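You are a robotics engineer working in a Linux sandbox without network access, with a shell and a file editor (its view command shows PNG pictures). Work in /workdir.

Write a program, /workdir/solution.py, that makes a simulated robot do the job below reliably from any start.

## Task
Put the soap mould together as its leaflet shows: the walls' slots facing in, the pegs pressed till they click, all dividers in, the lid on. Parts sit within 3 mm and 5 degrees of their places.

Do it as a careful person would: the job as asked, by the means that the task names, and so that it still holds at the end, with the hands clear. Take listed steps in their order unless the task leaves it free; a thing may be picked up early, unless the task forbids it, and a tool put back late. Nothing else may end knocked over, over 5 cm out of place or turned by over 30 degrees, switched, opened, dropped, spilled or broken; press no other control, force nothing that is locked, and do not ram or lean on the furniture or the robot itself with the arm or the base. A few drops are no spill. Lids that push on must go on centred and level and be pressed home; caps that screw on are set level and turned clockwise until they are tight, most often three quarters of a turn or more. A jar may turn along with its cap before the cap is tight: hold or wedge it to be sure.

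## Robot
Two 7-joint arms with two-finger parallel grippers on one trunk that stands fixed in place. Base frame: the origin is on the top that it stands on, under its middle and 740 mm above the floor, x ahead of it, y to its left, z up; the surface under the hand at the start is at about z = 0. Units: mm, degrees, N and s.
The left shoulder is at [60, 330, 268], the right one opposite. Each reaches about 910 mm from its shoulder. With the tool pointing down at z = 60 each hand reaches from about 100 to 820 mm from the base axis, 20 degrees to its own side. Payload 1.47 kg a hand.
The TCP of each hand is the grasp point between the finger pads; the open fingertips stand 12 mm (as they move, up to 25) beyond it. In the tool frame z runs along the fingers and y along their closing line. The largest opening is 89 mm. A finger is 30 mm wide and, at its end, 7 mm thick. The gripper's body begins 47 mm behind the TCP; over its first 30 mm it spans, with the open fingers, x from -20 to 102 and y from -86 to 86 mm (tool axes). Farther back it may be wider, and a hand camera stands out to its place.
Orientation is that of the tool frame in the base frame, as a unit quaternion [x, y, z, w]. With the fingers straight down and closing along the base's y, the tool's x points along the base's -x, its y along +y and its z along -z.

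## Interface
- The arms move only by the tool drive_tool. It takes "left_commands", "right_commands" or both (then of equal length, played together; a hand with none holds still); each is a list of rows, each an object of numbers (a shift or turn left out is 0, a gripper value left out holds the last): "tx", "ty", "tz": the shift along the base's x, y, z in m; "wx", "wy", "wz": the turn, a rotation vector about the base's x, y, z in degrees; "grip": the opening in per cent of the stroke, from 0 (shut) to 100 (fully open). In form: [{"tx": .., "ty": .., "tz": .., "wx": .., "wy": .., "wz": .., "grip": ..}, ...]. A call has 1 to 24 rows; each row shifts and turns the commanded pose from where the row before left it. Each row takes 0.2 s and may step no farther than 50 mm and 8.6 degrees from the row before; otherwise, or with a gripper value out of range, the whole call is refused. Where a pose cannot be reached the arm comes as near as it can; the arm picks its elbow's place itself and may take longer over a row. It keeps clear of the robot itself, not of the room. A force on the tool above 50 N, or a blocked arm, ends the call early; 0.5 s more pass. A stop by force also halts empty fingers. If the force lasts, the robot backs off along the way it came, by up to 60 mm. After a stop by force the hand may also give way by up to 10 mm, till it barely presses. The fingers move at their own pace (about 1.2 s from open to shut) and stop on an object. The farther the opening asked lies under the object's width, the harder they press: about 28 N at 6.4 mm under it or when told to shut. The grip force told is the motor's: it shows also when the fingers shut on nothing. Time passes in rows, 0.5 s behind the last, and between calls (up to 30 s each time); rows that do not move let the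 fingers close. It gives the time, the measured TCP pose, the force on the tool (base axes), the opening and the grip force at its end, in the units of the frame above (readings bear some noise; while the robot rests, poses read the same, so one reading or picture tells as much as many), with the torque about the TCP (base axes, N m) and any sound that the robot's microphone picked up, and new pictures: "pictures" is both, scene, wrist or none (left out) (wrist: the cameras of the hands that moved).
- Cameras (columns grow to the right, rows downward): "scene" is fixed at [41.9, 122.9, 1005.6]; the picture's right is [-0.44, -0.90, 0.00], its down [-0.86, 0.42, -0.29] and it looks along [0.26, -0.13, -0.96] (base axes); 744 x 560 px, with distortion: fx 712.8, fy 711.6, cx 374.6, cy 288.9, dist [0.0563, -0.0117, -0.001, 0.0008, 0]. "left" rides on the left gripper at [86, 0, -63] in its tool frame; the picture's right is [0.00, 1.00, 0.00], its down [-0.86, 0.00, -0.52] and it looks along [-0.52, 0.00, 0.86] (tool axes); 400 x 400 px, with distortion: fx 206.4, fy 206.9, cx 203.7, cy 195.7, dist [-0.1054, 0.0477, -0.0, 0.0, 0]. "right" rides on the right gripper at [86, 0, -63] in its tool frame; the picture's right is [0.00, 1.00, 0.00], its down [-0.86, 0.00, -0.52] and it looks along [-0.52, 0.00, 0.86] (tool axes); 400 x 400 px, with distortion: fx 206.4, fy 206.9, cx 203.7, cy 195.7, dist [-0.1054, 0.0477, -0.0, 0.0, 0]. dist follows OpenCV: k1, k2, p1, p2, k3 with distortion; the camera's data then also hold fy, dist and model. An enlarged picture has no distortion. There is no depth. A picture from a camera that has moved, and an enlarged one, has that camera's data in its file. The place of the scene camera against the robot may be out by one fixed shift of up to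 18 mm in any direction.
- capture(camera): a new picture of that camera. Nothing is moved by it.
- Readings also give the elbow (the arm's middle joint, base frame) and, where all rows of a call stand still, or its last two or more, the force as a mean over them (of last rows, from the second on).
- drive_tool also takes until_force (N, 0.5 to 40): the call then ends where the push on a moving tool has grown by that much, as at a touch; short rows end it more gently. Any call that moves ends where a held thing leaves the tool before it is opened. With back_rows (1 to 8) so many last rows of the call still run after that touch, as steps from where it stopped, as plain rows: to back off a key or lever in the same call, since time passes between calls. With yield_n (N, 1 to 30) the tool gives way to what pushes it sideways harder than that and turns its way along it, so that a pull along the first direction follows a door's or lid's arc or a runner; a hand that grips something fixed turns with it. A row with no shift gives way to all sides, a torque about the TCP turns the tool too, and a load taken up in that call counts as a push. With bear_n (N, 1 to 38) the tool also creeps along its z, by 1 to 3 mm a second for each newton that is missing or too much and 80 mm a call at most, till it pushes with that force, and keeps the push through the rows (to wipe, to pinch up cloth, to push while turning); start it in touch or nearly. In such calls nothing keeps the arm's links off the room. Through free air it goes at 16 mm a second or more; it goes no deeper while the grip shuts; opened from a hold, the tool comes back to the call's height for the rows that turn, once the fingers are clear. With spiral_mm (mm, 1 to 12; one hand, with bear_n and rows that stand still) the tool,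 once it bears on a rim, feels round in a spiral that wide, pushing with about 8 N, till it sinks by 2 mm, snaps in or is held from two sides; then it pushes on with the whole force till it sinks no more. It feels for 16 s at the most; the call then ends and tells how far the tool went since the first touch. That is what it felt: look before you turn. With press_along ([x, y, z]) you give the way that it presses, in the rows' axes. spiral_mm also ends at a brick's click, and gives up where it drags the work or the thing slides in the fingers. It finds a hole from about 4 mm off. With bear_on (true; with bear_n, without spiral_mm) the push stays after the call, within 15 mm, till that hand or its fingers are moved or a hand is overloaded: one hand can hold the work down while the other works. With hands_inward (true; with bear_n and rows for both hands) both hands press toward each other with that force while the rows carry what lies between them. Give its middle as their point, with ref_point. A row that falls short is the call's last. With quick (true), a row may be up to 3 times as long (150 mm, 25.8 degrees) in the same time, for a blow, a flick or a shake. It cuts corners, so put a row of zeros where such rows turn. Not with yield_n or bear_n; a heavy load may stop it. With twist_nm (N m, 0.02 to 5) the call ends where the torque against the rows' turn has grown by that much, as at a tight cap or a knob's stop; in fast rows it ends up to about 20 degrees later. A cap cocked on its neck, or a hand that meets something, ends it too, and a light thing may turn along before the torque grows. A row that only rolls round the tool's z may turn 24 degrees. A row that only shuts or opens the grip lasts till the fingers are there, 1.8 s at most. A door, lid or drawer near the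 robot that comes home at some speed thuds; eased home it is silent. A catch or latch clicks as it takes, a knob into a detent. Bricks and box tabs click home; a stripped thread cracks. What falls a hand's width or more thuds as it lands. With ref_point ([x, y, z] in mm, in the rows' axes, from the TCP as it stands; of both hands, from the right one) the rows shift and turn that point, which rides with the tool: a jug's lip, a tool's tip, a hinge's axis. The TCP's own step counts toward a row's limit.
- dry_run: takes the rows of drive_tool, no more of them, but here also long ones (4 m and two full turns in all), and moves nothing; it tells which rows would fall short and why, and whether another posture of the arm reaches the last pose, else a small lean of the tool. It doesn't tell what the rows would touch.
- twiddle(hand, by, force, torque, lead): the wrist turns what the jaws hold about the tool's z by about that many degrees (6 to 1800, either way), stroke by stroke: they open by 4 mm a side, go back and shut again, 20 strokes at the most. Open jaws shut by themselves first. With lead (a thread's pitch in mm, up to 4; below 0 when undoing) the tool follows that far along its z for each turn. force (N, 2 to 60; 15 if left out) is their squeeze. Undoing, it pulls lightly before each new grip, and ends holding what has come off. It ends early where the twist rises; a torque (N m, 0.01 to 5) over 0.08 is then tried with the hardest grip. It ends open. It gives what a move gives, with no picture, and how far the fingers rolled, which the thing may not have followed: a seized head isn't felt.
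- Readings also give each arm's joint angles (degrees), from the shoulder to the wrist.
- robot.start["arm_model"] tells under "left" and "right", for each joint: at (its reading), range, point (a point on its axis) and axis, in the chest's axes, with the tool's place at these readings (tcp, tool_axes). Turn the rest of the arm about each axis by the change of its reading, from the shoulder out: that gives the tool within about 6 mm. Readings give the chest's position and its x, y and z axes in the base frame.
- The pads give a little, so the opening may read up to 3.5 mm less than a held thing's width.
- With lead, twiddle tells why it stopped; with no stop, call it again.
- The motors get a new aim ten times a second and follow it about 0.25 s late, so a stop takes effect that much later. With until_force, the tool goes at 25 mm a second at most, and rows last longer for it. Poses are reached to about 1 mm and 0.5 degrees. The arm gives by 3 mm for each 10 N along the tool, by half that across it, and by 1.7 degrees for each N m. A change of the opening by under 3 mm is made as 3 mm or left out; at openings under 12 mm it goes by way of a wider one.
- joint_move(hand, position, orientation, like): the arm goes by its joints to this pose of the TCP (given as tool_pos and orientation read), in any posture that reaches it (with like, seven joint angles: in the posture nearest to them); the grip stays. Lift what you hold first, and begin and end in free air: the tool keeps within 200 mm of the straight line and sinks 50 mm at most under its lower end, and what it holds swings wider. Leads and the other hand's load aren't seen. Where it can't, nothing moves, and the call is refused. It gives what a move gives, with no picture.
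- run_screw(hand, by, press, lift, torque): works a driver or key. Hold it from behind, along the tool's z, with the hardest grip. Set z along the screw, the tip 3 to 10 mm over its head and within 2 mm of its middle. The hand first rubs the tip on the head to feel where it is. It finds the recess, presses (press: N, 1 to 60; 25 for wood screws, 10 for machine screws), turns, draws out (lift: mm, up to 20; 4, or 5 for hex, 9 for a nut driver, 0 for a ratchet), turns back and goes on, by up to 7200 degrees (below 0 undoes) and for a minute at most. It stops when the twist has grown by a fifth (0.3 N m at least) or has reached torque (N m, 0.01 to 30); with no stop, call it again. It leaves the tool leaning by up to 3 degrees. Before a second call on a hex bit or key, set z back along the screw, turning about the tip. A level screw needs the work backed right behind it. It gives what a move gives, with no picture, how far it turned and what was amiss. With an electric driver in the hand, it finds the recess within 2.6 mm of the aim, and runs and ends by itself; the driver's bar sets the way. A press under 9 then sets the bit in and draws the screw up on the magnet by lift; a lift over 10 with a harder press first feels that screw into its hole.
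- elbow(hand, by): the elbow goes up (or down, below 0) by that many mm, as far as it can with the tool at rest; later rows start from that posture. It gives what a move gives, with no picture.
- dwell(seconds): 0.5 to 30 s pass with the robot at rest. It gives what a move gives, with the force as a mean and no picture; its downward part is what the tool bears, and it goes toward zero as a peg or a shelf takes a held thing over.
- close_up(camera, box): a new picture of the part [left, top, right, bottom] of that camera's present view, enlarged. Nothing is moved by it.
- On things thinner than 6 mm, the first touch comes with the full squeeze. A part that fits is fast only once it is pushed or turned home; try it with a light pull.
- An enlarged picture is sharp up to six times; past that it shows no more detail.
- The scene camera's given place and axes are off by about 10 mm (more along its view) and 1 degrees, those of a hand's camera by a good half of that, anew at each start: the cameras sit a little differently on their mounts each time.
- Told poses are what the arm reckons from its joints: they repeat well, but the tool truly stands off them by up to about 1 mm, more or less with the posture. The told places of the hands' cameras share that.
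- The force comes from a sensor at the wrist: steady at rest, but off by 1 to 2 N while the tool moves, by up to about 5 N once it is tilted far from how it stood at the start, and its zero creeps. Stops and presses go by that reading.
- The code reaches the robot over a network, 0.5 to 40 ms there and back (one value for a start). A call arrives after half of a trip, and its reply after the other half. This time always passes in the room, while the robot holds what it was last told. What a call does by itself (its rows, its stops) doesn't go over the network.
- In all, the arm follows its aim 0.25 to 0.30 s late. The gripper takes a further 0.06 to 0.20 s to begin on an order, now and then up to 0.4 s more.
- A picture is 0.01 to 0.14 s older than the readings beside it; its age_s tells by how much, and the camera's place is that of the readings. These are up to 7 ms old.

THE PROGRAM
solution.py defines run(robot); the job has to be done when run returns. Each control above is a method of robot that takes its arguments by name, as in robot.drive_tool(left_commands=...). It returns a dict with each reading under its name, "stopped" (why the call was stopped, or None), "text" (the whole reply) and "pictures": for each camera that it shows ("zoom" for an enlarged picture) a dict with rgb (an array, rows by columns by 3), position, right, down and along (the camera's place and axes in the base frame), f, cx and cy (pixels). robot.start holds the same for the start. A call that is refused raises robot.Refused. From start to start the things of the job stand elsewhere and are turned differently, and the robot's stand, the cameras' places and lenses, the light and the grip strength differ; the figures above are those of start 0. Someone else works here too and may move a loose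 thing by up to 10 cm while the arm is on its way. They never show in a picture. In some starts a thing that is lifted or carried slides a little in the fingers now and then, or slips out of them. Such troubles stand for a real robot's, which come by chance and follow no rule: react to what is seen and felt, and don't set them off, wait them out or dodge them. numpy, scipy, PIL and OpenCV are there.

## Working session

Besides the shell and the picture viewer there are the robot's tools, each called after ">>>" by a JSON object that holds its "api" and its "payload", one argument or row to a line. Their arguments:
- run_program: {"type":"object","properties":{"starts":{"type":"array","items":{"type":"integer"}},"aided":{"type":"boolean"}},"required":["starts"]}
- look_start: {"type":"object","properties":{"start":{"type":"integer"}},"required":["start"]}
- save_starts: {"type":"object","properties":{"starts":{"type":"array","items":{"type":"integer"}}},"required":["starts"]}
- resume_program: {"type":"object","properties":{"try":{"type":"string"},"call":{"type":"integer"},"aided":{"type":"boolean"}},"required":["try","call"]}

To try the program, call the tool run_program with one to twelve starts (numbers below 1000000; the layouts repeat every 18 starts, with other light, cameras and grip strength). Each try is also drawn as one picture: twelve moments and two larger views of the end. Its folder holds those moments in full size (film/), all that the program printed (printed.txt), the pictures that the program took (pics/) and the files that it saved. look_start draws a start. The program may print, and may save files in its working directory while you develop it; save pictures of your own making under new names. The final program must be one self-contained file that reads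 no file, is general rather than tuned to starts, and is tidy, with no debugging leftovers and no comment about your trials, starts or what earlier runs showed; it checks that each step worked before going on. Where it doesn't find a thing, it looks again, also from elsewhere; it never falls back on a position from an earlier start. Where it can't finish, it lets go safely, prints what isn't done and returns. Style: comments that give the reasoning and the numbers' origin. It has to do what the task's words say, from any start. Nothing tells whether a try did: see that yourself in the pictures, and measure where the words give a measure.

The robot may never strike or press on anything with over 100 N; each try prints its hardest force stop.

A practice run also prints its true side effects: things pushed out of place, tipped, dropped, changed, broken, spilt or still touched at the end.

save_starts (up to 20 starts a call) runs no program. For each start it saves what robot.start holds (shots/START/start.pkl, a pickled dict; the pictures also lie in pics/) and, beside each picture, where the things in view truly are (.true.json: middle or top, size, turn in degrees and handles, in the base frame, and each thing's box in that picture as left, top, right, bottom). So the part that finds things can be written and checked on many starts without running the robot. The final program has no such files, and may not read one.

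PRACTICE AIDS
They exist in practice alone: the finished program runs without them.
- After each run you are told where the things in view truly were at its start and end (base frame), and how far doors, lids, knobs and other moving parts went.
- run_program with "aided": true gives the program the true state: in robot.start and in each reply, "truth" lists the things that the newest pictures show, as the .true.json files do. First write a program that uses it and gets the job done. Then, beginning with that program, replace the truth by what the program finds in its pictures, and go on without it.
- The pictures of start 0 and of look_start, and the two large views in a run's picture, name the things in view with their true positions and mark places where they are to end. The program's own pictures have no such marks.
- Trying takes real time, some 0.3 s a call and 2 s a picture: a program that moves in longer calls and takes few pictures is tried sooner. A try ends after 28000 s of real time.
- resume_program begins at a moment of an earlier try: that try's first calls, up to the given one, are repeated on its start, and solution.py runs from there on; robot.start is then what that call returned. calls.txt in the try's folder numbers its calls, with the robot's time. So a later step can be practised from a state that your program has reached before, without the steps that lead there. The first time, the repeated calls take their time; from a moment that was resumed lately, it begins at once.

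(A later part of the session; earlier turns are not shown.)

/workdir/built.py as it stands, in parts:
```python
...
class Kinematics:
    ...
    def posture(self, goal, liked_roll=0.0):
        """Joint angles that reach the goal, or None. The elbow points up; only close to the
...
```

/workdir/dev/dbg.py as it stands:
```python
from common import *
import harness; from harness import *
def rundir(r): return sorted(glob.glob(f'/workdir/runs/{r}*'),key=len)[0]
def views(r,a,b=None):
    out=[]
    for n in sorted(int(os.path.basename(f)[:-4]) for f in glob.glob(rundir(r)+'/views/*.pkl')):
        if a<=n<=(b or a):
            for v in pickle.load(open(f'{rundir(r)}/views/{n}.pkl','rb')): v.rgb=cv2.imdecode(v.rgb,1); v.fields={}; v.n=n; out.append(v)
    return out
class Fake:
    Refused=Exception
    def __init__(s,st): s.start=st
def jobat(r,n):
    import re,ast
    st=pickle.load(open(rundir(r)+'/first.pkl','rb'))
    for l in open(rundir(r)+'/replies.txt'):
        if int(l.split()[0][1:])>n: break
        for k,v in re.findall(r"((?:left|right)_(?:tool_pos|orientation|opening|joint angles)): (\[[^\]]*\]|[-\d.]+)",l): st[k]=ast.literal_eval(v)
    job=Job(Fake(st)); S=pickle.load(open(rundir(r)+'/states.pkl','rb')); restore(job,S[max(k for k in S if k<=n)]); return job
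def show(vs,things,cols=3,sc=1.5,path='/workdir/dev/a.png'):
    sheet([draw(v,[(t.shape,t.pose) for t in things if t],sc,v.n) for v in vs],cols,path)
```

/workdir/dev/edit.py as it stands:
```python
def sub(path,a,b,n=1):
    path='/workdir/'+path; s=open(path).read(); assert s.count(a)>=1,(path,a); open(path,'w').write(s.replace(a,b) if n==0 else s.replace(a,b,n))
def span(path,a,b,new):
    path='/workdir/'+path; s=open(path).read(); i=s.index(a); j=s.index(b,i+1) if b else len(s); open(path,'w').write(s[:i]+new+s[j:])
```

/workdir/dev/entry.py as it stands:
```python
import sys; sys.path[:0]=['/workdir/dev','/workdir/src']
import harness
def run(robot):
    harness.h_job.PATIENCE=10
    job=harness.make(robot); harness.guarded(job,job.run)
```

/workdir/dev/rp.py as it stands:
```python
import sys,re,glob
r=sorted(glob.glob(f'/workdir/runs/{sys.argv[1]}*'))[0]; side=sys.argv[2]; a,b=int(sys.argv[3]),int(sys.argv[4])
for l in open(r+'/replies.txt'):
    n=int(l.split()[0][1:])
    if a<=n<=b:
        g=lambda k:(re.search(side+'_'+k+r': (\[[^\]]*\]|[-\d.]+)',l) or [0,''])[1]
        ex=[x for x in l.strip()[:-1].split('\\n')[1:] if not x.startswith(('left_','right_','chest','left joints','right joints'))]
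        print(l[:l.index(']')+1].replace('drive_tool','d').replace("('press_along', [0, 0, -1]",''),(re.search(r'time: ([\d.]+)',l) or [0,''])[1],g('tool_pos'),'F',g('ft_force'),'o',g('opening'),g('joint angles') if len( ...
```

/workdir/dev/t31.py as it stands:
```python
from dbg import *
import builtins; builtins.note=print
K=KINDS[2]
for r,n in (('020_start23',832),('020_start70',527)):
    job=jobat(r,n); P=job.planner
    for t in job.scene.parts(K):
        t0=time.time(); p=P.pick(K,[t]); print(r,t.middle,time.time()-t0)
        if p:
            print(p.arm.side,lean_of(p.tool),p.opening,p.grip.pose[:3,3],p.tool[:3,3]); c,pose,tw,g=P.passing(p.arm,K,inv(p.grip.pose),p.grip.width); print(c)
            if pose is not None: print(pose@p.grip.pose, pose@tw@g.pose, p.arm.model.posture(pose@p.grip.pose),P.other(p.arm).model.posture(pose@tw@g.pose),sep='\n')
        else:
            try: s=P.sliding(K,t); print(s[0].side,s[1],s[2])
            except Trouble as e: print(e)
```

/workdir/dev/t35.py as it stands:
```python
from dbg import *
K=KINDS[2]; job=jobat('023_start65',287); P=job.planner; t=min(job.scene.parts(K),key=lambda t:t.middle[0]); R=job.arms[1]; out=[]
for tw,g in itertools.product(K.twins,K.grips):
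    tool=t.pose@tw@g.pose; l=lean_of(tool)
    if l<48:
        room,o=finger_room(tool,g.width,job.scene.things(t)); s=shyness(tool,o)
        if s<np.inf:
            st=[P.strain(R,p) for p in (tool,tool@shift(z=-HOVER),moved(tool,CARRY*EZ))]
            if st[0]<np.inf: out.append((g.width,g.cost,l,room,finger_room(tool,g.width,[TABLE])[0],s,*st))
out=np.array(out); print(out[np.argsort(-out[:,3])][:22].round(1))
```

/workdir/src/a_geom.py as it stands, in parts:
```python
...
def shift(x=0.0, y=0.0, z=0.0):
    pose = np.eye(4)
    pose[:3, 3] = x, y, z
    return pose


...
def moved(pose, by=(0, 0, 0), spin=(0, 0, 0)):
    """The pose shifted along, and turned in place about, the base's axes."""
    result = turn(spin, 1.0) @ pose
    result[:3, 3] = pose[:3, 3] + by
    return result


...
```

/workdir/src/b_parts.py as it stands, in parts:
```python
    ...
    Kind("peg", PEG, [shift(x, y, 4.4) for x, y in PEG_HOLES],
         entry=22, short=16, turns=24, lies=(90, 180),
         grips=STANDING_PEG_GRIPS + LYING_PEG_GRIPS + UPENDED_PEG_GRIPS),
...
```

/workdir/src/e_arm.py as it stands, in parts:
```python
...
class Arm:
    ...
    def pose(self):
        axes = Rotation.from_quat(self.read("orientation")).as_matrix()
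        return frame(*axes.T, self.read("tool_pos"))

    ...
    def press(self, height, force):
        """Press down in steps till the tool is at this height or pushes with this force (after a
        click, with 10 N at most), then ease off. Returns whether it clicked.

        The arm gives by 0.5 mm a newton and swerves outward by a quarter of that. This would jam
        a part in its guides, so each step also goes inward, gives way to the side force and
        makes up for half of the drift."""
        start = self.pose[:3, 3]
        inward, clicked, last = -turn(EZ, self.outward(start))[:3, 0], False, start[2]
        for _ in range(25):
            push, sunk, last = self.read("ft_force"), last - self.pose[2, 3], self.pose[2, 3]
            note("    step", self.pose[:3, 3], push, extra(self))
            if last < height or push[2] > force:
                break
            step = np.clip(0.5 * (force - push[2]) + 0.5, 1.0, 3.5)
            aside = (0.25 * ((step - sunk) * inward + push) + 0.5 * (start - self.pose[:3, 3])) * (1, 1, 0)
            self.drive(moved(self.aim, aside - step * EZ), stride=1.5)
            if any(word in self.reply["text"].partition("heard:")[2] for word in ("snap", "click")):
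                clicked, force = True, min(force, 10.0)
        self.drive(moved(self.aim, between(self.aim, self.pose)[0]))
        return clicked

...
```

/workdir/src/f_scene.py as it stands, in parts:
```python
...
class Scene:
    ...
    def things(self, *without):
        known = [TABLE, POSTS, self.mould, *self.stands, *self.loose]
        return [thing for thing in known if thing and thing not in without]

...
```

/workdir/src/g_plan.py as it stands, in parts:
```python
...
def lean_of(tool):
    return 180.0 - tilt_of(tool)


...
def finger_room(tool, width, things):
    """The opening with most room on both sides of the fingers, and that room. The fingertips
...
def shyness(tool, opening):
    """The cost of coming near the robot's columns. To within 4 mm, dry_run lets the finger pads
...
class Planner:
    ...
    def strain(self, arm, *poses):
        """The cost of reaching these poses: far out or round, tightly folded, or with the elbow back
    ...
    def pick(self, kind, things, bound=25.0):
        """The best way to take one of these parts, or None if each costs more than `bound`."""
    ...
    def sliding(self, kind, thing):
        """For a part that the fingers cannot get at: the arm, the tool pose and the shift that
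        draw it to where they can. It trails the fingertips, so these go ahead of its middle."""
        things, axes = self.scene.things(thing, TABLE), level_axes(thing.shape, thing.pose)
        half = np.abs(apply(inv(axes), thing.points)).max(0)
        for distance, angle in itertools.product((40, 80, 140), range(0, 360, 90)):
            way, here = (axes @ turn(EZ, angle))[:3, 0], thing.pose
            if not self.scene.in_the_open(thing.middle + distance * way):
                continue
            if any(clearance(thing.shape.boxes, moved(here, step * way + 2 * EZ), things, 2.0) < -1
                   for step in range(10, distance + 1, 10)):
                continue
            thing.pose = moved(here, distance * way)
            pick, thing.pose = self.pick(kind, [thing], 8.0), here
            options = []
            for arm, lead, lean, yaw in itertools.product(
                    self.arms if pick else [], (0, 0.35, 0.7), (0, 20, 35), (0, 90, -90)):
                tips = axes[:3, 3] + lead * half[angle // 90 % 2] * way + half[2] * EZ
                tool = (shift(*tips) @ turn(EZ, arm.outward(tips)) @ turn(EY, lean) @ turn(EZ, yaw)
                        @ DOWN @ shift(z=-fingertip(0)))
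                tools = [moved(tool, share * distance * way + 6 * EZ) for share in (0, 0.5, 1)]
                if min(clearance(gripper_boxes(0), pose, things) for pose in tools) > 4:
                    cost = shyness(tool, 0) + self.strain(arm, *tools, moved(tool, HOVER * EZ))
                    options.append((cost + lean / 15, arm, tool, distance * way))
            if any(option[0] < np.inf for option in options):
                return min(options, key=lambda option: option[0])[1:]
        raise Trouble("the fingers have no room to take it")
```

```bash
cd /workdir/dev; cat >> t35.py <<'E'
print()
for tw,g in itertools.product(K.twins,K.grips):
    tool=t.pose@tw@g.pose; l=lean_of(tool)
    if l<48 and finger_room(tool,g.width,[TABLE])[0]>0 and shyness(tool,g.width+6)<np.inf:
        print(g.width,g.cost,round(l),tool[:3,2],[round(finger_room(tool,g.width,[x])[0],1) for x in job.scene.things(t) if finger_room(tool,g.width,[x])[0]<6],round(shyness(tool,g.width+6),1),R.model.posture(tool),[round(P.strain(R,p),1) for p in (tool,tool@shift(z=-HOVER),moved(tool,CARRY*EZ))])
E
python t35.py | tail -n +24; python rp.py 023_start65 right 279 281 j
```

```text
8.0 4.5 30 [-0.48 -0.13 -0.87] [1.8, -5.4, -8.5] 0 [-12.18 -17.97   0.   174.77 -16.67  51.74  78.03] [np.float64(0.7), np.float64(0.4), np.float64(0.4)]
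8.0 5.5 34 [-0.41 -0.37 -0.83] [0.4, -3.6, -3.8] 0 [  3.37 -21.03   0.   178.16 -25.85  53.03  97.09] [np.float64(1.1), np.float64(0.5), np.float64(0.6)]
8.0 4.5 30 [-0.48 -0.13 -0.87] [1.8, -5.4, -8.5] 0 [ -12.16  -18.      0.    174.78  -16.65   51.76 -101.96] [np.float64(0.7), np.float64(0.5), np.float64(0.5)]
8.0 5.5 34 [-0.41 -0.37 -0.83] [0.4, -3.6, -3.8] 0 [  3.41 -21.05   0.   178.17 -25.83  53.04 -82.9 ] [np.float64(1.0), np.float64(0.4), np.float64(0.6)]
16.0 3.0 29 [-0.12  0.48 -0.87] [0.4, 4.1] 8.4 [-50.43 -24.62   0.   179.8   15.62  52.82  13.4 ] [np.float64(0.9), np.float64(0.2), np.float64(0.4)]
8.0 5.5 14 [-0.06  0.24 -0.97] [2.9] 4.9 None [inf, np.float64(1.0), np.float64(1.5)]
8.0 3.0 15 [-0.25 -0.07 -0.97] [2.3] 8.4 None [inf, np.float64(1.3), np.float64(1.8)]
8.0 3.0 15 [-0.25 -0.07 -0.97] [2.3] 8.4 None [inf, np.float64(1.4), np.float64(2.0)]
8.0 4.5 15 [-0.25 -0.07 -0.97] [4.2] 7.8 None [inf, np.float64(1.2), np.float64(1.8)]
8.0 4.5 15 [-0.25 -0.07 -0.97] [4.2] 7.8 None [inf, np.float64(1.4), np.float64(2.0)]
#279 d [] 267.5 [195.3, -366.6, 83.1] F [0.4, 0.6, 0.2] o 7.9 [11.8, -28.8, -0.9, 170.7, -18.3, 68.6, -85.5] []
#280 d [] 268.5 [178.0, -383.1, 45.8] F [0.6, 0.5, 0.4] o 7.9 [8.2, -24.1, -2.7, 175.9, -23.8, 58.5, -83.9] []
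#281 d [('until_force', 3.5)] 271.5 [169.6, -389.7, 28.8] F [0.3, 0.4, 0.6] o 7.9 [6.0, -20.6, -3.4, 177.8, -27.3, 53.3, -82.5] ['stopped in row 10 (right hand): the force on the tool changed by as much as was asked; the']
```

```bash
cd /workdir/dev; python - <<'E'
from edit import *
sub('src/b_parts.py','turns=24','turns=48')
sub('src/g_plan.py','for distance, angle in itertools.product((40, 80, 140), range(0, 360, 90)):','for bound, distance, angle in itertools.product((8.0, 16.0), (40, 80, 140), range(0, 360, 90)):')
sub('src/g_plan.py','self.pick(kind, [thing], 8.0), here','self.pick(kind, [thing], bound), here')
sub('src/e_arm.py','click, with 10 N at most','click, with 16 N at most')
sub('src/e_arm.py','True, min(force, 10.0)','True, min(force, 16.0)')
E
sed -i "s/for r,n in (.*/for r,n in (('023_start65',287),('020_start70',527)):/" t31.py; python t31.py | grep -v "^ \[\|^\["
```

```text
  plan 11.7
023_start65 [ 237.27 -405.61    7.98] 11.444355010986328
right 7.924136323500306 63.0 [  0.   -17.77  24.5 ] [ 238.1  -403.3    25.58]
inf
  plan 3.0
023_start65 [ 251.2  -369.48   37.67] 7.033830881118774
right 0.2403088124528665 30.0 [ 0.    0.   55.99] [ 251.3  -369.4    69.16]
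inf
  plan 1.6
023_start65 [ 292.19 -369.47   37.92] 2.34197735786438
right 0.16960028697135954 30.0 [ 0.    0.   55.99] [ 292.15 -369.38   69.41]
inf
  plan 13.2
023_start65 [ 151.86 -375.52    8.01] 4.572429180145264
right 22.56281168735123 14.0 [  0.   -22.77   0.  ] [ 166.07 -397.08   29.27]
3.614335536818289
  plan 13.0
020_start70 [ 153.36 -375.33    8.1 ] 3.412639617919922
right 22.49345652018556 17.0 [  0.   -22.77   0.  ] [ 167.58 -396.83   29.42]
3.6362006363388906
```

```bash
cd /workdir; cp dev/entry.py solution.py
```

```text
(no output)
```

>>> {"api": "run_program", "payload": {
  "starts": [72,73,74,75,76,77,79,84,85,86,88,89],
  "aided": true
}}

```text
start 72: the program ran to its end; ended at 1120 s after 1072 calls; force stops 0; side effects: none; picture: runs/024_start72/film.png
truly, at the start (base frame, mm): soap mould base middle [334.0, 4.0, 12.0], turned 161.0 degrees; pale side wall middle [207.0, 277.0, 12.0], turned -77.0 degrees; pale side wall middle [313.0, 300.0, 32.0], turned -93.0 degrees; long divider middle [361.0, 297.0, 25.0], turned -93.0 degrees; short divider middle [402.0, 295.0, 25.0], turned -93.0 degrees; short divider middle [444.0, 293.0, 25.0], turned -93.0 degrees; short divider middle [486.0, 291.0, 25.0], turned -93.0 degrees; dark end wall middle [258.0, -250.0, 32.0], turned -90.0 degrees; dark end wall middle [330.0, -250.0, 32.0], turned -90.0 degrees; mould lid middle [457.0, -280.0, 26.0], turned -90.0 degrees; red locking peg middle [193.0, -392.0, 8.0], turned -52.0 degrees; red locking peg middle [291.0, -368.0, 38.0], turned -90.0 degrees; red locking peg middle [332.0, -368.0, 38.0], turned -90.0 degrees; red locking peg middle [293.0, -405.0, 8.0], turned -102.0 degrees; soap mould leaflet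 middle [635.0, 45.0, 133.0], turned -89.0 degrees; mould parts board middle [375.0, -280.0, 18.0], turned -90.0 degrees
truly, at the end (base frame, mm): soap mould base middle [332.0, 4.0, 12.0], turned 160.0 degrees; pale side wall middle [352.0, 59.0, 39.0], turned 160.0 degrees; pale side wall middle [313.0, -51.0, 39.0], turned -20.0 degrees; long divider middle [332.0, 4.0, 40.0], turned -20.0 degrees; short divider middle [291.0, 19.0, 40.0], turned 70.0 degrees; short divider middle [373.0, -11.0, 40.0], turned 70.0 degrees; short divider middle [333.0, 4.0, 40.0], turned -110.0 degrees; dark end wall middle [433.0, -32.0, 39.0], turned 70.0 degrees; dark end wall middle [231.0, 41.0, 39.0], turned -110.0 degrees; mould lid middle [333.0, 4.0, 73.0], turned -20.0 degrees; red locking peg middle [215.0, 19.0, 29.0], turned 75.0 degrees; red locking peg middle [233.0, 68.0, 29.0], turned 133.0 degrees; mould parts board middle [375.0, -280.0, 18.0], turned -90.0 degrees; divider rack middle [371.0, 296.0, 10.0], turned -93.0 degrees
end wall: it is not where it was
end wall: the right hand did not get through: stopped in row 3 (right hand): the held thing left the tool; the commanded pose is now the measured one
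short divider: it does not go in
real 3000 cpu 234 MB 354

start 73: the program ran to its end; ended at 837 s after 900 calls; force stops 0; side effects: none; picture: runs/024_start73/film.png
truly, at the start (base frame, mm): soap mould base middle [350.0, 124.0, 12.0], turned 176.0 degrees; pale side wall middle [264.0, 399.0, 32.0], turned -91.0 degrees; pale side wall middle [314.0, 398.0, 32.0], turned -91.0 degrees; long divider middle [362.0, 397.0, 25.0], turned -91.0 degrees; short divider middle [403.0, 396.0, 25.0], turned -91.0 degrees; short divider middle [445.0, 395.0, 25.0], turned -91.0 degrees; short divider middle [487.0, 394.0, 25.0], turned -91.0 degrees; dark end wall middle [258.0, -150.0, 32.0], turned -90.0 degrees; dark end wall middle [330.0, -150.0, 32.0], turned -90.0 degrees; mould lid middle [457.0, -180.0, 26.0], turned -90.0 degrees; red locking peg middle [168.0, -286.0, 8.0], turned -94.0 degrees; red locking peg middle [291.0, -268.0, 38.0], turned -90.0 degrees; red locking peg middle [336.0, -321.0, 8.0], turned -111.0 degrees; red locking peg middle [425.0, -341.0, 8.0], turned -131.0 degrees; soap mould leaflet middle [637.0, 106.0, 133.0], turned -90.0 degrees; mould parts board middle [375.0, -180.0, 18.0], turned -90.0 degrees
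truly, at the end (base frame, mm): soap mould base middle [350.0, 124.0, 12.0], turned 176.0 degrees; pale side wall middle [346.0, 66.0, 39.0], turned -4.0 degrees; pale side wall middle [355.0, 182.0, 39.0], turned 176.0 degrees; long divider middle [350.0, 123.0, 40.0], turned -4.0 degrees; short divider middle [351.0, 123.0, 40.0], turned -94.0 degrees; short divider middle [307.0, 127.0, 40.0], turned -94.0 degrees; short divider middle [394.0, 120.0, 40.0], turned 86.0 degrees; dark end wall middle [457.0, 116.0, 39.0], turned 86.0 degrees; dark end wall middle [243.0, 132.0, 39.0], turned -94.0 degrees; mould lid middle [350.0, 124.0, 73.0], turned -4.0 degrees; red locking peg middle [237.0, 159.0, 29.0], turned 157.0 degrees; red locking peg middle [233.0, 107.0, 29.0], turned 99.0 degrees; red locking peg middle [467.0, 141.0, 29.0], turned 151.0 degrees; red locking peg middle [463.0, 89.0, 29.0], turned -126.0 degrees; divider rack middle [373.0, 397.0, 10.0], turned -91.0 degrees
peg: the arm cannot reach it that way
lid: the right hand did not get through: stopped in row 3 (right hand): the held thing left the tool; the commanded pose is now the measured one
real 2024 cpu 121 MB 342

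start 74: the program ran to its end; ended at 712 s after 756 calls; force stops 0; side effects: none; picture: runs/024_start74/film.png
truly, at the start (base frame, mm): soap mould base middle [277.0, 56.0, 12.0], turned 157.0 degrees; pale side wall middle [217.0, 338.0, 32.0], turned -86.0 degrees; pale side wall middle [282.0, 399.0, 32.0], turned 96.0 degrees; long divider middle [315.0, 344.0, 25.0], turned -86.0 degrees; short divider middle [357.0, 347.0, 25.0], turned -86.0 degrees; short divider middle [399.0, 350.0, 25.0], turned -86.0 degrees; short divider middle [441.0, 353.0, 25.0], turned -86.0 degrees; dark end wall middle [208.0, -200.0, 32.0], turned -90.0 degrees; dark end wall middle [280.0, -200.0, 32.0], turned -90.0 degrees; mould lid middle [407.0, -230.0, 26.0], turned -90.0 degrees; red locking peg middle [200.0, -318.0, 38.0], turned -90.0 degrees; red locking peg middle [274.0, -373.0, 8.0], turned -126.0 degrees; red locking peg middle [282.0, -318.0, 38.0], turned -90.0 degrees; red locking peg middle [323.0, -318.0, 38.0], turned -90.0 degrees; soap mould leaflet middle [583.0, 57.0, 133.0], turned -90.0 degrees; divider rack middle [327.0, 345.0, 10.0], turned -86.0 degrees
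truly, at the end (base frame, mm): soap mould base middle [277.0, 56.0, 12.0], turned 157.0 degrees; pale side wall middle [300.0, 109.0, 39.0], turned 157.0 degrees; pale side wall middle [255.0, 2.0, 39.0], turned -23.0 degrees; long divider middle [277.0, 55.0, 40.0], turned -23.0 degrees; short divider middle [277.0, 55.0, 40.0], turned -113.0 degrees; short divider middle [236.0, 73.0, 40.0], turned 67.0 degrees; short divider middle [318.0, 38.0, 40.0], turned 67.0 degrees; dark end wall middle [376.0, 13.0, 39.0], turned 67.0 degrees; dark end wall middle [178.0, 98.0, 39.0], turned -113.0 degrees; mould lid middle [278.0, 56.0, 73.0], turned 157.0 degrees; red locking peg middle [181.0, 125.0, 29.0], turned -132.0 degrees; red locking peg middle [393.0, 35.0, 29.0], turned 166.0 degrees; red locking peg middle [373.0, -13.0, 29.0], turned -95.0 degrees; red locking peg middle [161.0, 77.0, 29.0], turned 73.0 degrees; divider rack middle [327.0, 345.0, 10.0], turned -86.0 degrees
real 1818 cpu 93 MB 311

start 75: the program ran to its end; ended at 763 s after 788 calls; force stops 0; side effects: none; picture: runs/024_start75/film.png
truly, at the start (base frame, mm): soap mould base middle [321.0, 111.0, 12.0], turned 170.0 degrees; pale side wall middle [248.0, 393.0, 32.0], turned -86.0 degrees; pale side wall middle [298.0, 396.0, 32.0], turned -86.0 degrees; long divider middle [346.0, 400.0, 25.0], turned -86.0 degrees; short divider middle [388.0, 402.0, 25.0], turned -86.0 degrees; short divider middle [430.0, 405.0, 25.0], turned -86.0 degrees; short divider middle [472.0, 408.0, 25.0], turned -86.0 degrees; dark end wall middle [258.0, -150.0, 32.0], turned -90.0 degrees; dark end wall middle [330.0, -150.0, 32.0], turned -90.0 degrees; mould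 lid middle [457.0, -180.0, 26.0], turned -90.0 degrees; red locking peg middle [166.0, -276.0, 8.0], turned -161.0 degrees; red locking peg middle [232.0, -327.0, 8.0], turned -120.0 degrees; red locking peg middle [332.0, -268.0, 38.0], turned -90.0 degrees; red locking peg middle [474.0, -46.0, 8.0], turned 81.0 degrees; mould parts board middle [375.0, -180.0, 18.0], turned -90.0 degrees; divider rack middle [358.0, 400.0, 10.0], turned -86.0 degrees
truly, at the end (base frame, mm): soap mould base middle [321.0, 112.0, 12.0], turned 170.0 degrees; pale side wall middle [311.0, 54.0, 39.0], turned -10.0 degrees; pale side wall middle [331.0, 169.0, 39.0], turned 170.0 degrees; long divider middle [321.0, 111.0, 40.0], turned 170.0 degrees; short divider middle [277.0, 119.0, 40.0], turned 80.0 degrees; short divider middle [364.0, 103.0, 40.0], turned 80.0 degrees; short divider middle [321.0, 111.0, 40.0], turned -100.0 degrees; dark end wall middle [427.0, 93.0, 39.0], turned 80.0 degrees; dark end wall middle [215.0, 130.0, 39.0], turned -100.0 degrees; mould lid middle [321.0, 111.0, 73.0], turned 170.0 degrees; red locking peg middle [212.0, 157.0, 29.0], turned -175.0 degrees; red locking peg middle [439.0, 117.0, 29.0], turned 83.0 degrees; red locking peg middle [430.0, 66.0, 29.0], turned -95.0 degrees; red locking peg middle [203.0, 106.0, 29.0], turned -164.0 degrees; divider rack middle [358.0, 400.0, 10.0], turned -86.0 degrees
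real 1913 cpu 117 MB 324

start 76: the program ran to its end; ended at 1022 s after 1060 calls; force stops 0; side effects: none; picture: runs/024_start76/film.png
truly, at the start (base frame, mm): soap mould base middle [319.0, 13.0, 12.0], turned 2.0 degrees; pale side wall middle [246.0, 260.0, 32.0], turned -85.0 degrees; pale side wall middle [296.0, 264.0, 32.0], turned -85.0 degrees; long divider middle [344.0, 268.0, 25.0], turned -85.0 degrees; short divider middle [386.0, 271.0, 25.0], turned -85.0 degrees; short divider middle [428.0, 274.0, 25.0], turned -85.0 degrees; short divider middle [469.0, 278.0, 25.0], turned -85.0 degrees; dark end wall middle [288.0, -291.0, 32.0], turned 172.0 degrees; dark end wall middle [337.0, -167.0, 29.0], turned 65.0 degrees; mould lid middle [513.0, -388.0, 25.0], turned 38.0 degrees; red locking peg middle [210.0, -446.0, 8.0], turned -107.0 degrees; red locking peg middle [269.0, -409.0, 38.0], turned -91.0 degrees; red locking peg middle [306.0, -459.0, 8.0], turned -96.0 degrees; red locking peg middle [267.0, -347.0, 17.0], turned -8.0 degrees; mould parts board middle [355.0, -322.0, 18.0], turned -91.0 degrees; soap mould leaflet middle [627.0, -25.0, 133.0], turned -92.0 degrees
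truly, at the end (base frame, mm): soap mould base middle [319.0, 13.0, 12.0], turned 2.0 degrees; pale side wall middle [321.0, -46.0, 39.0], turned 2.0 degrees; pale side wall middle [317.0, 71.0, 39.0], turned -178.0 degrees; long divider middle [319.0, 12.0, 40.0], turned 2.0 degrees; short divider middle [275.0, 11.0, 40.0], turned -88.0 degrees; short divider middle [319.0, 12.0, 40.0], turned -88.0 degrees; short divider middle [363.0, 13.0, 40.0], turned 92.0 degrees; dark end wall middle [212.0, 8.0, 39.0], turned -88.0 degrees; dark end wall middle [427.0, 16.0, 39.0], turned 92.0 degrees; mould lid middle [320.0, 12.0, 73.0], turned 2.0 degrees; red locking peg middle [205.0, -17.0, 29.0], turned -18.0 degrees; red locking peg middle [203.0, 35.0, 29.0], turned 172.0 degrees; red locking peg middle [435.0, -9.0, 29.0], turned -71.0 degrees; mould parts board middle [355.0, -322.0, 18.0], turned -91.0 degrees
side wall: the left hand did not get through: stopped in row 4 (left hand): the held thing left the tool; the commanded pose is now the measured one
peg: the right arm stopped on its way: stopped (right hand): the held thing left the tool; the commanded pose is now the measured one
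short divider: the left hand did not get through: stopped in row 4 (left hand): the held thing left the tool; the commanded pose is now the measured one
short divider: the fingers met something on their way
real 2375 cpu 216 MB 336

start 77: the program ran to its end; ended at 916 s after 929 calls; force stops 0; side effects: none; picture: runs/024_start77/film.png
truly, at the start (base frame, mm): soap mould base middle [316.0, -6.0, 12.0], turned 25.0 degrees; pale side wall middle [250.0, 271.0, 32.0], turned -72.0 degrees; pale side wall middle [309.0, 324.0, 32.0], turned -72.0 degrees; long divider middle [343.0, 301.0, 25.0], turned -72.0 degrees; short divider middle [383.0, 314.0, 25.0], turned -72.0 degrees; short divider middle [423.0, 327.0, 25.0], turned -72.0 degrees; short divider middle [463.0, 340.0, 25.0], turned -72.0 degrees; dark end wall middle [258.0, -250.0, 32.0], turned -90.0 degrees; dark end wall middle [329.0, -236.0, 32.0], turned -90.0 degrees; mould lid middle [513.0, -387.0, 26.0], turned -119.0 degrees; red locking peg middle [174.0, -396.0, 8.0], turned -153.0 degrees; red locking peg middle [294.0, -410.0, 8.0], turned -103.0 degrees; red locking peg middle [318.0, -342.0, 17.0], turned -146.0 degrees; red locking peg middle [341.0, -425.0, 8.0], turned -121.0 degrees; mould parts board middle [375.0, -280.0, 18.0], turned -90.0 degrees; soap mould leaflet middle [630.0, 0.0, 133.0], turned -90.0 degrees
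truly, at the end (base frame, mm): soap mould base middle [315.0, -6.0, 12.0], turned 25.0 degrees; pale side wall middle [290.0, 47.0, 39.0], turned -155.0 degrees; pale side wall middle [340.0, -59.0, 39.0], turned 25.0 degrees; long divider middle [315.0, -6.0, 40.0], turned 25.0 degrees; short divider middle [315.0, -6.0, 40.0], turned -65.0 degrees; short divider middle [275.0, -24.0, 40.0], turned -65.0 degrees; short divider middle [355.0, 12.0, 40.0], turned 115.0 degrees; dark end wall middle [413.0, 40.0, 39.0], turned 115.0 degrees; dark end wall middle [218.0, -51.0, 39.0], turned -65.0 degrees; mould lid middle [315.0, -6.0, 73.0], turned -155.0 degrees; red locking peg middle [200.0, -31.0, 29.0], turned -100.0 degrees; red locking peg middle [222.0, -78.0, 29.0], turned -56.0 degrees; divider rack middle [355.0, 305.0, 10.0], turned -72.0 degrees; mould parts board middle [375.0, -280.0, 18.0], turned -90.0 degrees
end wall: the right arm stopped on its way: stopped (right hand): the held thing left the tool; the commanded pose is now the measured one
peg: the right arm stopped on its way: stopped (right hand): the held thing left the tool; the commanded pose is now the measured one
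real 2269 cpu 195 MB 332

start 79: the program ran to its end; ended at 774 s after 833 calls; force stops 0; side effects: none; picture: runs/024_start79/film.png
truly, at the start (base frame, mm): soap mould base middle [360.0, 34.0, 12.0], turned 21.0 degrees; pale side wall middle [232.0, 357.0, 32.0], turned -103.0 degrees; pale side wall middle [281.0, 346.0, 32.0], turned -103.0 degrees; long divider middle [328.0, 335.0, 25.0], turned -103.0 degrees; short divider middle [368.0, 326.0, 25.0], turned -103.0 degrees; short divider middle [409.0, 317.0, 25.0], turned -103.0 degrees; short divider middle [450.0, 307.0, 25.0], turned -103.0 degrees; dark end wall middle [258.0, -200.0, 32.0], turned -90.0 degrees; dark end wall middle [330.0, -200.0, 32.0], turned -90.0 degrees; mould lid middle [457.0, -230.0, 26.0], turned -90.0 degrees; red locking peg middle [195.0, -348.0, 8.0], turned -37.0 degrees; red locking peg middle [291.0, -318.0, 38.0], turned -90.0 degrees; red locking peg middle [385.0, -376.0, 8.0], turned -115.0 degrees; red locking peg middle [278.0, -367.0, 8.0], turned -85.0 degrees; mould parts board middle [375.0, -230.0, 18.0], turned -90.0 degrees; soap mould leaflet middle [630.0, 50.0, 133.0], turned -90.0 degrees
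truly, at the end (base frame, mm): soap mould base middle [359.0, 35.0, 12.0], turned 22.0 degrees; pale side wall middle [380.0, -19.0, 39.0], turned 22.0 degrees; pale side wall middle [337.0, 89.0, 39.0], turned -159.0 degrees; long divider middle [359.0, 35.0, 40.0], turned 21.0 degrees; short divider middle [359.0, 35.0, 40.0], turned 112.0 degrees; short divider middle [318.0, 18.0, 40.0], turned 112.0 degrees; short divider middle [400.0, 50.0, 40.0], turned -68.0 degrees; dark end wall middle [459.0, 74.0, 39.0], turned 112.0 degrees; dark end wall middle [259.0, -5.0, 39.0], turned -68.0 degrees; mould lid middle [359.0, 35.0, 73.0], turned -158.0 degrees; red locking peg middle [242.0, 17.0, 29.0], turned -4.0 degrees; red locking peg middle [262.0, -32.0, 29.0], turned 121.0 degrees; red locking peg middle [456.0, 102.0, 29.0], turned 157.0 degrees; red locking peg middle [475.0, 53.0, 29.0], turned 175.0 degrees; divider rack middle [337.0, 333.0, 10.0], turned -103.0 degrees
peg: the left arm stopped on its way: stopped (left hand): the held thing left the tool; the commanded pose is now the measured one
real 1956 cpu 117 MB 351

start 84: the program ran to its end; ended at 960 s after 938 calls; force stops 0; side effects: none; picture: runs/024_start84/film.png
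truly, at the start (base frame, mm): soap mould base middle [290.0, 28.0, 12.0], turned -178.0 degrees; pale side wall middle [237.0, 252.0, 32.0], turned -80.0 degrees; pale side wall middle [287.0, 260.0, 32.0], turned -80.0 degrees; long divider middle [334.0, 268.0, 25.0], turned -80.0 degrees; short divider middle [375.0, 275.0, 25.0], turned -80.0 degrees; short divider middle [417.0, 282.0, 25.0], turned -80.0 degrees; short divider middle [458.0, 289.0, 25.0], turned -80.0 degrees; dark end wall middle [258.0, -250.0, 32.0], turned -90.0 degrees; dark end wall middle [330.0, -250.0, 32.0], turned -90.0 degrees; mould lid middle [457.0, -280.0, 26.0], turned -90.0 degrees; red locking peg middle [224.0, -332.0, 12.0], turned 151.0 degrees; red locking peg middle [323.0, -401.0, 11.0], turned -111.0 degrees; red locking peg middle [429.0, -406.0, 11.0], turned -54.0 degrees; red locking peg middle [293.0, -459.0, 8.0], turned -65.0 degrees; mould parts board middle [375.0, -280.0, 18.0], turned -90.0 degrees; divider rack middle [346.0, 270.0, 10.0], turned -80.0 degrees
truly, at the end (base frame, mm): soap mould base middle [290.0, 29.0, 12.0], turned -178.0 degrees; pale side wall middle [288.0, 87.0, 39.0], turned -178.0 degrees; pale side wall middle [292.0, -29.0, 39.0], turned 2.0 degrees; long divider middle [290.0, 28.0, 40.0], turned 2.0 degrees; short divider middle [334.0, 30.0, 40.0], turned -88.0 degrees; short divider middle [246.0, 27.0, 40.0], turned -88.0 degrees; short divider middle [290.0, 29.0, 40.0], turned -88.0 degrees; dark end wall middle [398.0, 33.0, 39.0], turned 92.0 degrees; dark end wall middle [183.0, 25.0, 39.0], turned -88.0 degrees; mould lid middle [290.0, 28.0, 73.0], turned -178.0 degrees; red locking peg middle [175.0, 51.0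, 29.0], turned 90.0 degrees; red locking peg middle [177.0, -1.0, 29.0], turned 132.0 degrees; red locking peg middle [406.0, 7.0, 29.0], turned -62.0 degrees; red locking peg middle [404.0, 59.0, 29.0], turned -9.0 degrees; mould parts board middle [375.0, -280.0, 18.0], turned -90.0 degrees
short divider: the fingers have no room to take it
short divider: the fingers met something on their way
real 2255 cpu 151 MB 337

start 85: the program ran to its end; ended at 711 s after 763 calls; force stops 0; side effects: none; picture: runs/024_start85/film.png
truly, at the start (base frame, mm): soap mould base middle [309.0, 36.0, 12.0], turned -165.0 degrees; pale side wall middle [254.0, 285.0, 32.0], turned -86.0 degrees; pale side wall middle [304.0, 288.0, 32.0], turned -86.0 degrees; long divider middle [352.0, 291.0, 25.0], turned -86.0 degrees; short divider middle [394.0, 294.0, 25.0], turned -86.0 degrees; short divider middle [436.0, 297.0, 25.0], turned -86.0 degrees; short divider middle [478.0, 299.0, 25.0], turned -86.0 degrees; dark end wall middle [258.0, -250.0, 32.0], turned -90.0 degrees; dark end wall middle [331.0, -250.0, 32.0], turned -90.0 degrees; mould lid middle [457.0, -280.0, 26.0], turned -90.0 degrees; red locking peg middle [205.0, -382.0, 8.0], turned 97.0 degrees; red locking peg middle [291.0, -368.0, 38.0], turned -90.0 degrees; red locking peg middle [308.0, -459.0, 8.0], turned -129.0 degrees; red locking peg middle [430.0, -420.0, 8.0], turned 47.0 degrees; soap mould leaflet middle [633.0, 117.0, 133.0], turned -91.0 degrees; divider rack middle [364.0, 292.0, 10.0], turned -86.0 degrees
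truly, at the end (base frame, mm): soap mould base middle [308.0, 36.0, 12.0], turned -166.0 degrees; pale side wall middle [293.0, 92.0, 39.0], turned -166.0 degrees; pale side wall middle [322.0, -20.0, 39.0], turned 14.0 degrees; long divider middle [308.0, 36.0, 40.0], turned -166.0 degrees; short divider middle [265.0, 25.0, 40.0], turned 104.0 degrees; short divider middle [308.0, 35.0, 40.0], turned -76.0 degrees; short divider middle [350.0, 46.0, 40.0], turned 104.0 degrees; dark end wall middle [412.0, 62.0, 39.0], turned 105.0 degrees; dark end wall middle [204.0, 9.0, 39.0], turned -76.0 degrees; mould lid middle [308.0, 36.0, 73.0], turned -166.0 degrees; red locking peg middle [203.0, -17.0, 29.0], turned -175.0 degrees; red locking peg middle [426.0, 40.0, 29.0], turned -67.0 degrees; red locking peg middle [190.0, 33.0, 29.0], turned 6.0 degrees; red locking peg middle [413.0, 90.0, 29.0], turned 95.0 degrees; mould parts board middle [375.0, -280.0, 18.0], turned -90.0 degrees; divider rack middle [363.0, 292.0, 10.0], turned -86.0 degrees
real 1831 cpu 85 MB 320

start 86: the program ran to its end; ended at 890 s after 873 calls; force stops 0; side effects: none; picture: runs/024_start86/film.png
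truly, at the start (base frame, mm): soap mould base middle [271.0, 41.0, 12.0], turned 2.0 degrees; pale side wall middle [159.0, 311.0, 6.0], turned -89.0 degrees; pale side wall middle [257.0, 320.0, 32.0], turned -89.0 degrees; long divider middle [305.0, 321.0, 25.0], turned -89.0 degrees; short divider middle [347.0, 321.0, 25.0], turned -89.0 degrees; short divider middle [389.0, 322.0, 25.0], turned -89.0 degrees; short divider middle [431.0, 323.0, 25.0], turned -89.0 degrees; dark end wall middle [208.0, -200.0, 32.0], turned -90.0 degrees; dark end wall middle [280.0, -200.0, 32.0], turned -90.0 degrees; mould lid middle [464.0, -312.0, 26.0], turned 179.0 degrees; red locking peg middle [200.0, -318.0, 38.0], turned -90.0 degrees; red locking peg middle [458.0, -207.0, 17.0], turned -92.0 degrees; red locking peg middle [236.0, -386.0, 8.0], turned 74.0 degrees; red locking peg middle [194.0, -356.0, 8.0], turned -76.0 degrees; mould parts board middle [325.0, -230.0, 18.0], turned -90.0 degrees; soap mould leaflet middle [580.0, 50.0, 133.0], turned -90.0 degrees
truly, at the end (base frame, mm): soap mould base middle [271.0, 41.0, 12.0], turned 2.0 degrees; pale side wall middle [274.0, -17.0, 39.0], turned 2.0 degrees; pale side wall middle [270.0, 99.0, 39.0], turned -178.0 degrees; long divider middle [272.0, 40.0, 40.0], turned -178.0 degrees; short divider middle [272.0, 40.0, 40.0], turned -88.0 degrees; short divider middle [228.0, 38.0, 40.0], turned -88.0 degrees; short divider middle [316.0, 42.0, 40.0], turned 92.0 degrees; dark end wall middle [379.0, 45.0, 39.0], turned 92.0 degrees; dark end wall middle [164.0, 36.0, 39.0], turned -88.0 degrees; mould lid middle [272.0, 41.0, 73.0], turned -178.0 degrees; red locking peg middle [157.0, 10.0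, 29.0], turned -94.0 degrees; red locking peg middle [385.0, 72.0, 29.0], turned -79.0 degrees; divider rack middle [317.0, 321.0, 10.0], turned -89.0 degrees
peg: the fingers did not close on it
real 2140 cpu 132 MB 342

start 88: the program ran to its end; ended at 778 s after 824 calls; force stops 0; side effects: none; picture: runs/024_start88/film.png
truly, at the start (base frame, mm): soap mould base middle [302.0, 55.0, 12.0], turned -156.0 degrees; pale side wall middle [227.0, 465.0, 32.0], turned -110.0 degrees; pale side wall middle [293.0, 208.0, 23.0], turned 177.0 degrees; long divider middle [349.0, 374.0, 25.0], turned -77.0 degrees; short divider middle [390.0, 383.0, 25.0], turned -77.0 degrees; short divider middle [431.0, 393.0, 25.0], turned -77.0 degrees; short divider middle [472.0, 403.0, 25.0], turned -77.0 degrees; dark end wall middle [259.0, -200.0, 32.0], turned -90.0 degrees; dark end wall middle [401.0, -170.0, 32.0], turned 13.0 degrees; mould lid middle [480.0, -354.0, 25.0], turned 82.0 degrees; red locking peg middle [215.0, -341.0, 8.0], turned -55.0 degrees; red locking peg middle [291.0, -318.0, 38.0], turned -90.0 degrees; red locking peg middle [263.0, -359.0, 8.0], turned -122.0 degrees; red locking peg middle [312.0, -252.0, 17.0], turned -66.0 degrees; mould parts board middle [375.0, -230.0, 18.0], turned -90.0 degrees; soap mould leaflet middle [638.0, 53.0, 133.0], turned -89.0 degrees
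truly, at the end (base frame, mm): soap mould base middle [302.0, 55.0, 12.0], turned -156.0 degrees; pale side wall middle [326.0, 1.0, 39.0], turned 24.0 degrees; pale side wall middle [278.0, 108.0, 39.0], turned -156.0 degrees; long divider middle [302.0, 55.0, 40.0], turned 24.0 degrees; short divider middle [262.0, 37.0, 40.0], turned 114.0 degrees; short divider middle [302.0, 54.0, 40.0], turned 114.0 degrees; short divider middle [342.0, 72.0, 40.0], turned 114.0 degrees; dark end wall middle [204.0, 11.0, 39.0], turned -66.0 degrees; dark end wall middle [400.0, 98.0, 39.0], turned 114.0 degrees; mould lid middle [303.0, 55.0, 73.0], turned -156.0 degrees; red locking peg middle [207.0, -15.0, 29.0], turned 134.0 degrees; red locking peg middle [418.0, 77.0, 29.0], turned -41.0 degrees; red locking peg middle [186.0, 32.0, 29.0], turned -129.0 degrees; red locking peg middle [397.0, 125.0, 29.0], turned 87.0 degrees; divider rack middle [361.0, 376.0, 10.0], turned -77.0 degrees
real 1984 cpu 108 MB 318

start 89: the program ran to its end; ended at 778 s after 785 calls; force stops 0; side effects: none; picture: runs/024_start89/film.png
truly, at the start (base frame, mm): soap mould base middle [301.0, 59.0, 12.0], turned -95.0 degrees; pale side wall middle [175.0, 396.0, 23.0], turned -86.0 degrees; pale side wall middle [260.0, 335.0, 32.0], turned -90.0 degrees; long divider middle [308.0, 335.0, 25.0], turned -90.0 degrees; short divider middle [350.0, 335.0, 25.0], turned -90.0 degrees; short divider middle [392.0, 335.0, 25.0], turned -90.0 degrees; short divider middle [434.0, 335.0, 25.0], turned -90.0 degrees; dark end wall middle [208.0, -200.0, 32.0], turned -90.0 degrees; dark end wall middle [347.0, -140.0, 32.0], turned 14.0 degrees; mould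 lid middle [463.0, -312.0, 26.0], turned 20.0 degrees; red locking peg middle [200.0, -318.0, 38.0], turned -90.0 degrees; red locking peg middle [256.0, -269.0, 17.0], turned -80.0 degrees; red locking peg middle [252.0, -352.0, 11.0], turned -109.0 degrees; red locking peg middle [173.0, -384.0, 8.0], turned 61.0 degrees; mould parts board middle [325.0, -230.0, 18.0], turned -90.0 degrees; soap mould leaflet middle [580.0, 50.0, 133.0], turned -90.0 degrees
truly, at the end (base frame, mm): soap mould base middle [300.0, 60.0, 12.0], turned -95.0 degrees; pale side wall middle [242.0, 65.0, 39.0], turned -95.0 degrees; pale side wall middle [358.0, 56.0, 39.0], turned 85.0 degrees; long divider middle [300.0, 60.0, 40.0], turned 85.0 degrees; short divider middle [297.0, 17.0, 40.0], turned 176.0 degrees; short divider middle [304.0, 104.0, 40.0], turned 175.0 degrees; short divider middle [300.0, 60.0, 40.0], turned 175.0 degrees; dark end wall middle [309.0, 168.0, 39.0], turned 175.0 degrees; dark end wall middle [291.0, -47.0, 39.0], turned -5.0 degrees; mould lid middle [301.0, 61.0, 73.0], turned 85.0 degrees; red locking peg middle [265.0, -53.0, 29.0], turned 9.0 degrees; red locking peg middle [317.0, -57.0, 29.0], turned -167.0 degrees; red locking peg middle [335.0, 173.0, 29.0], turned 41.0 degrees; red locking peg middle [284.0, 177.0, 29.0], turned 42.0 degrees; divider rack middle [320.0, 335.0, 10.0], turned -90.0 degrees
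real 1906 cpu 116 MB 319
```

```bash
cd /workdir; cp -r src /workdir/dev/src_024; for r in 72 73 76 84 86; do echo == $r; grep TROUBLE runs/024_start$r/log.txt | cut -c1-70; done; n=$(grep "not go in" runs/024_start72/log.txt | cut -d' ' -f1 | tr -d '#'); dev/lr 024_start72 $((n-62)) $((n+60)) " step\|plan" 130
```

```text
== 72
#188 208s TROUBLE it is not where it was
#273 312s TROUBLE the right hand did not get through: stopped in row 3
#803 892s TROUBLE it does not go in
== 73
#461 471s TROUBLE the arm cannot reach it that way
#785 759s TROUBLE the right hand did not get through: stopped in row 3
== 76
#83 118s TROUBLE the left hand did not get through: stopped in row 4 (
#564 605s TROUBLE the right arm stopped on its way: stopped (right han
#837 839s TROUBLE the left hand did not get through: stopped in row 4 
#909 907s TROUBLE the fingers met something on their way
== 84
#709 755s TROUBLE the fingers have no room to take it
#787 830s TROUBLE the fingers met something on their way
== 86
#487 550s TROUBLE the fingers did not close on it
#744 797s   inspect 0.84 [401.02 292.95  24.55] [0.14 0.28 0.92] 0.2
#744 797s   pick left lean 0 18.0 [21.    0.   38.55]
#747 803s   hover 0.95 [-0.22 -0.65  0.01] [ 0.01 -0.03 -0.03]
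#751 807s   down [-0.08  0.13 -0.39] [-0.29 -0.01  0.14] False
#753 807s   hover 0.94 [ 0.11 -0.25  0.03] [-0.06 -0.05  0.03]
#754 809s   grip 3.9 4 [-0.2  0.5  0.1] 26.5
#758 811s   load 0.86 0.63 0.86 0.63 86 [-0.38 -0.02  0.16] [-0.09 -0.07  0.16]
#765 815s   load 0.74 0.38 0.74 0.38 81 [-1.04 -0.47  0.34] [ 0.    0.26 -0.02]
#765 815s   mould 0.64 1610 [ 0.76  0.27 -0.07] [0.13 0.09 0.02]
#772 817s   load 0.77 0.49 0.82 0.71 76 [-0.77 -0.1   7.23] [0.01 0.29 0.04]
#772 817s   mould 0.62 1537 [-0.16 -0.09  0.07] [ 0.1   0.11 -0.08]
#774 820s   lower 29.68 [-0.3  0.7  0.7] []
#784 824s   load 0.83 0.4 0.83 0.4 58 [-0.24 -0.02 -0.13] [-0.    0.39  0.01]
#784 824s   mould 0.61 1482 [0.03 0.21 0.1 ] [0.1  0.12 0.12]
#786 826s   lower 30.13 [0.  0.5 0.1] []
#790 846s   search 29.53 [ 1.5 -0.1  6.1] ['the left tool went since the first touch: [-0.9, 0.3, -0.3]']
#791 847s   lower 29.53 [-0.2  0.8  0.8] []
#795 867s   search 29.13 [1.7 2.1 5.8] ['the left tool went since the first touch: [-0.6, -3.4, -0.4]']
#796 868s   lower 29.13 [0.7 1.1 1.1] []
#800 888s   search 27.93 [-2.2  7.6  9.2] ['the left tool went since the first touch: [1.5, 2.8, -1.2]']
#801 889s   lower 27.93 [-1.1  2.4  3. ] []
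#803 892s TROUBLE it does not go in
#810 900s   load 0.48 0.24 0.87 0.89 186 [ 7.12  0.51 -5.34] [0.2  7.21 0.01]
#818 906s find mould 0.76 [332.41   3.85  12.35] 160.23
#826 913s   load 0.88 0.9 0.88 0.9 46 [-1.35 -0.67  0.6 ] [-0.06 -0.28 -0.03]
#826 913s   mould 0.56 1461 [-0.91  0.1  -0.41] [ 0.21 -0.08 -0.28]
#833 914s   load 0.86 0.88 0.86 0.88 50 [-0.46  0.2   0.62] [ 0.02 -0.08 -0.04]
#833 914s   mould 0.56 1437 [-0.25  0.39 -0.43] [ 0.19 -0.06 -0.03]
#835 921s   lower 0.84 [-0.2  0.4  0.6] []
#838 924s   home 0.74 False
#844 926s   mould 0.65 1639 [ 0.2  -0.68  0.17] [ 0.09 -0.11 -0.05]
#844 926s   check 0.92 69 0.31 0.11
```

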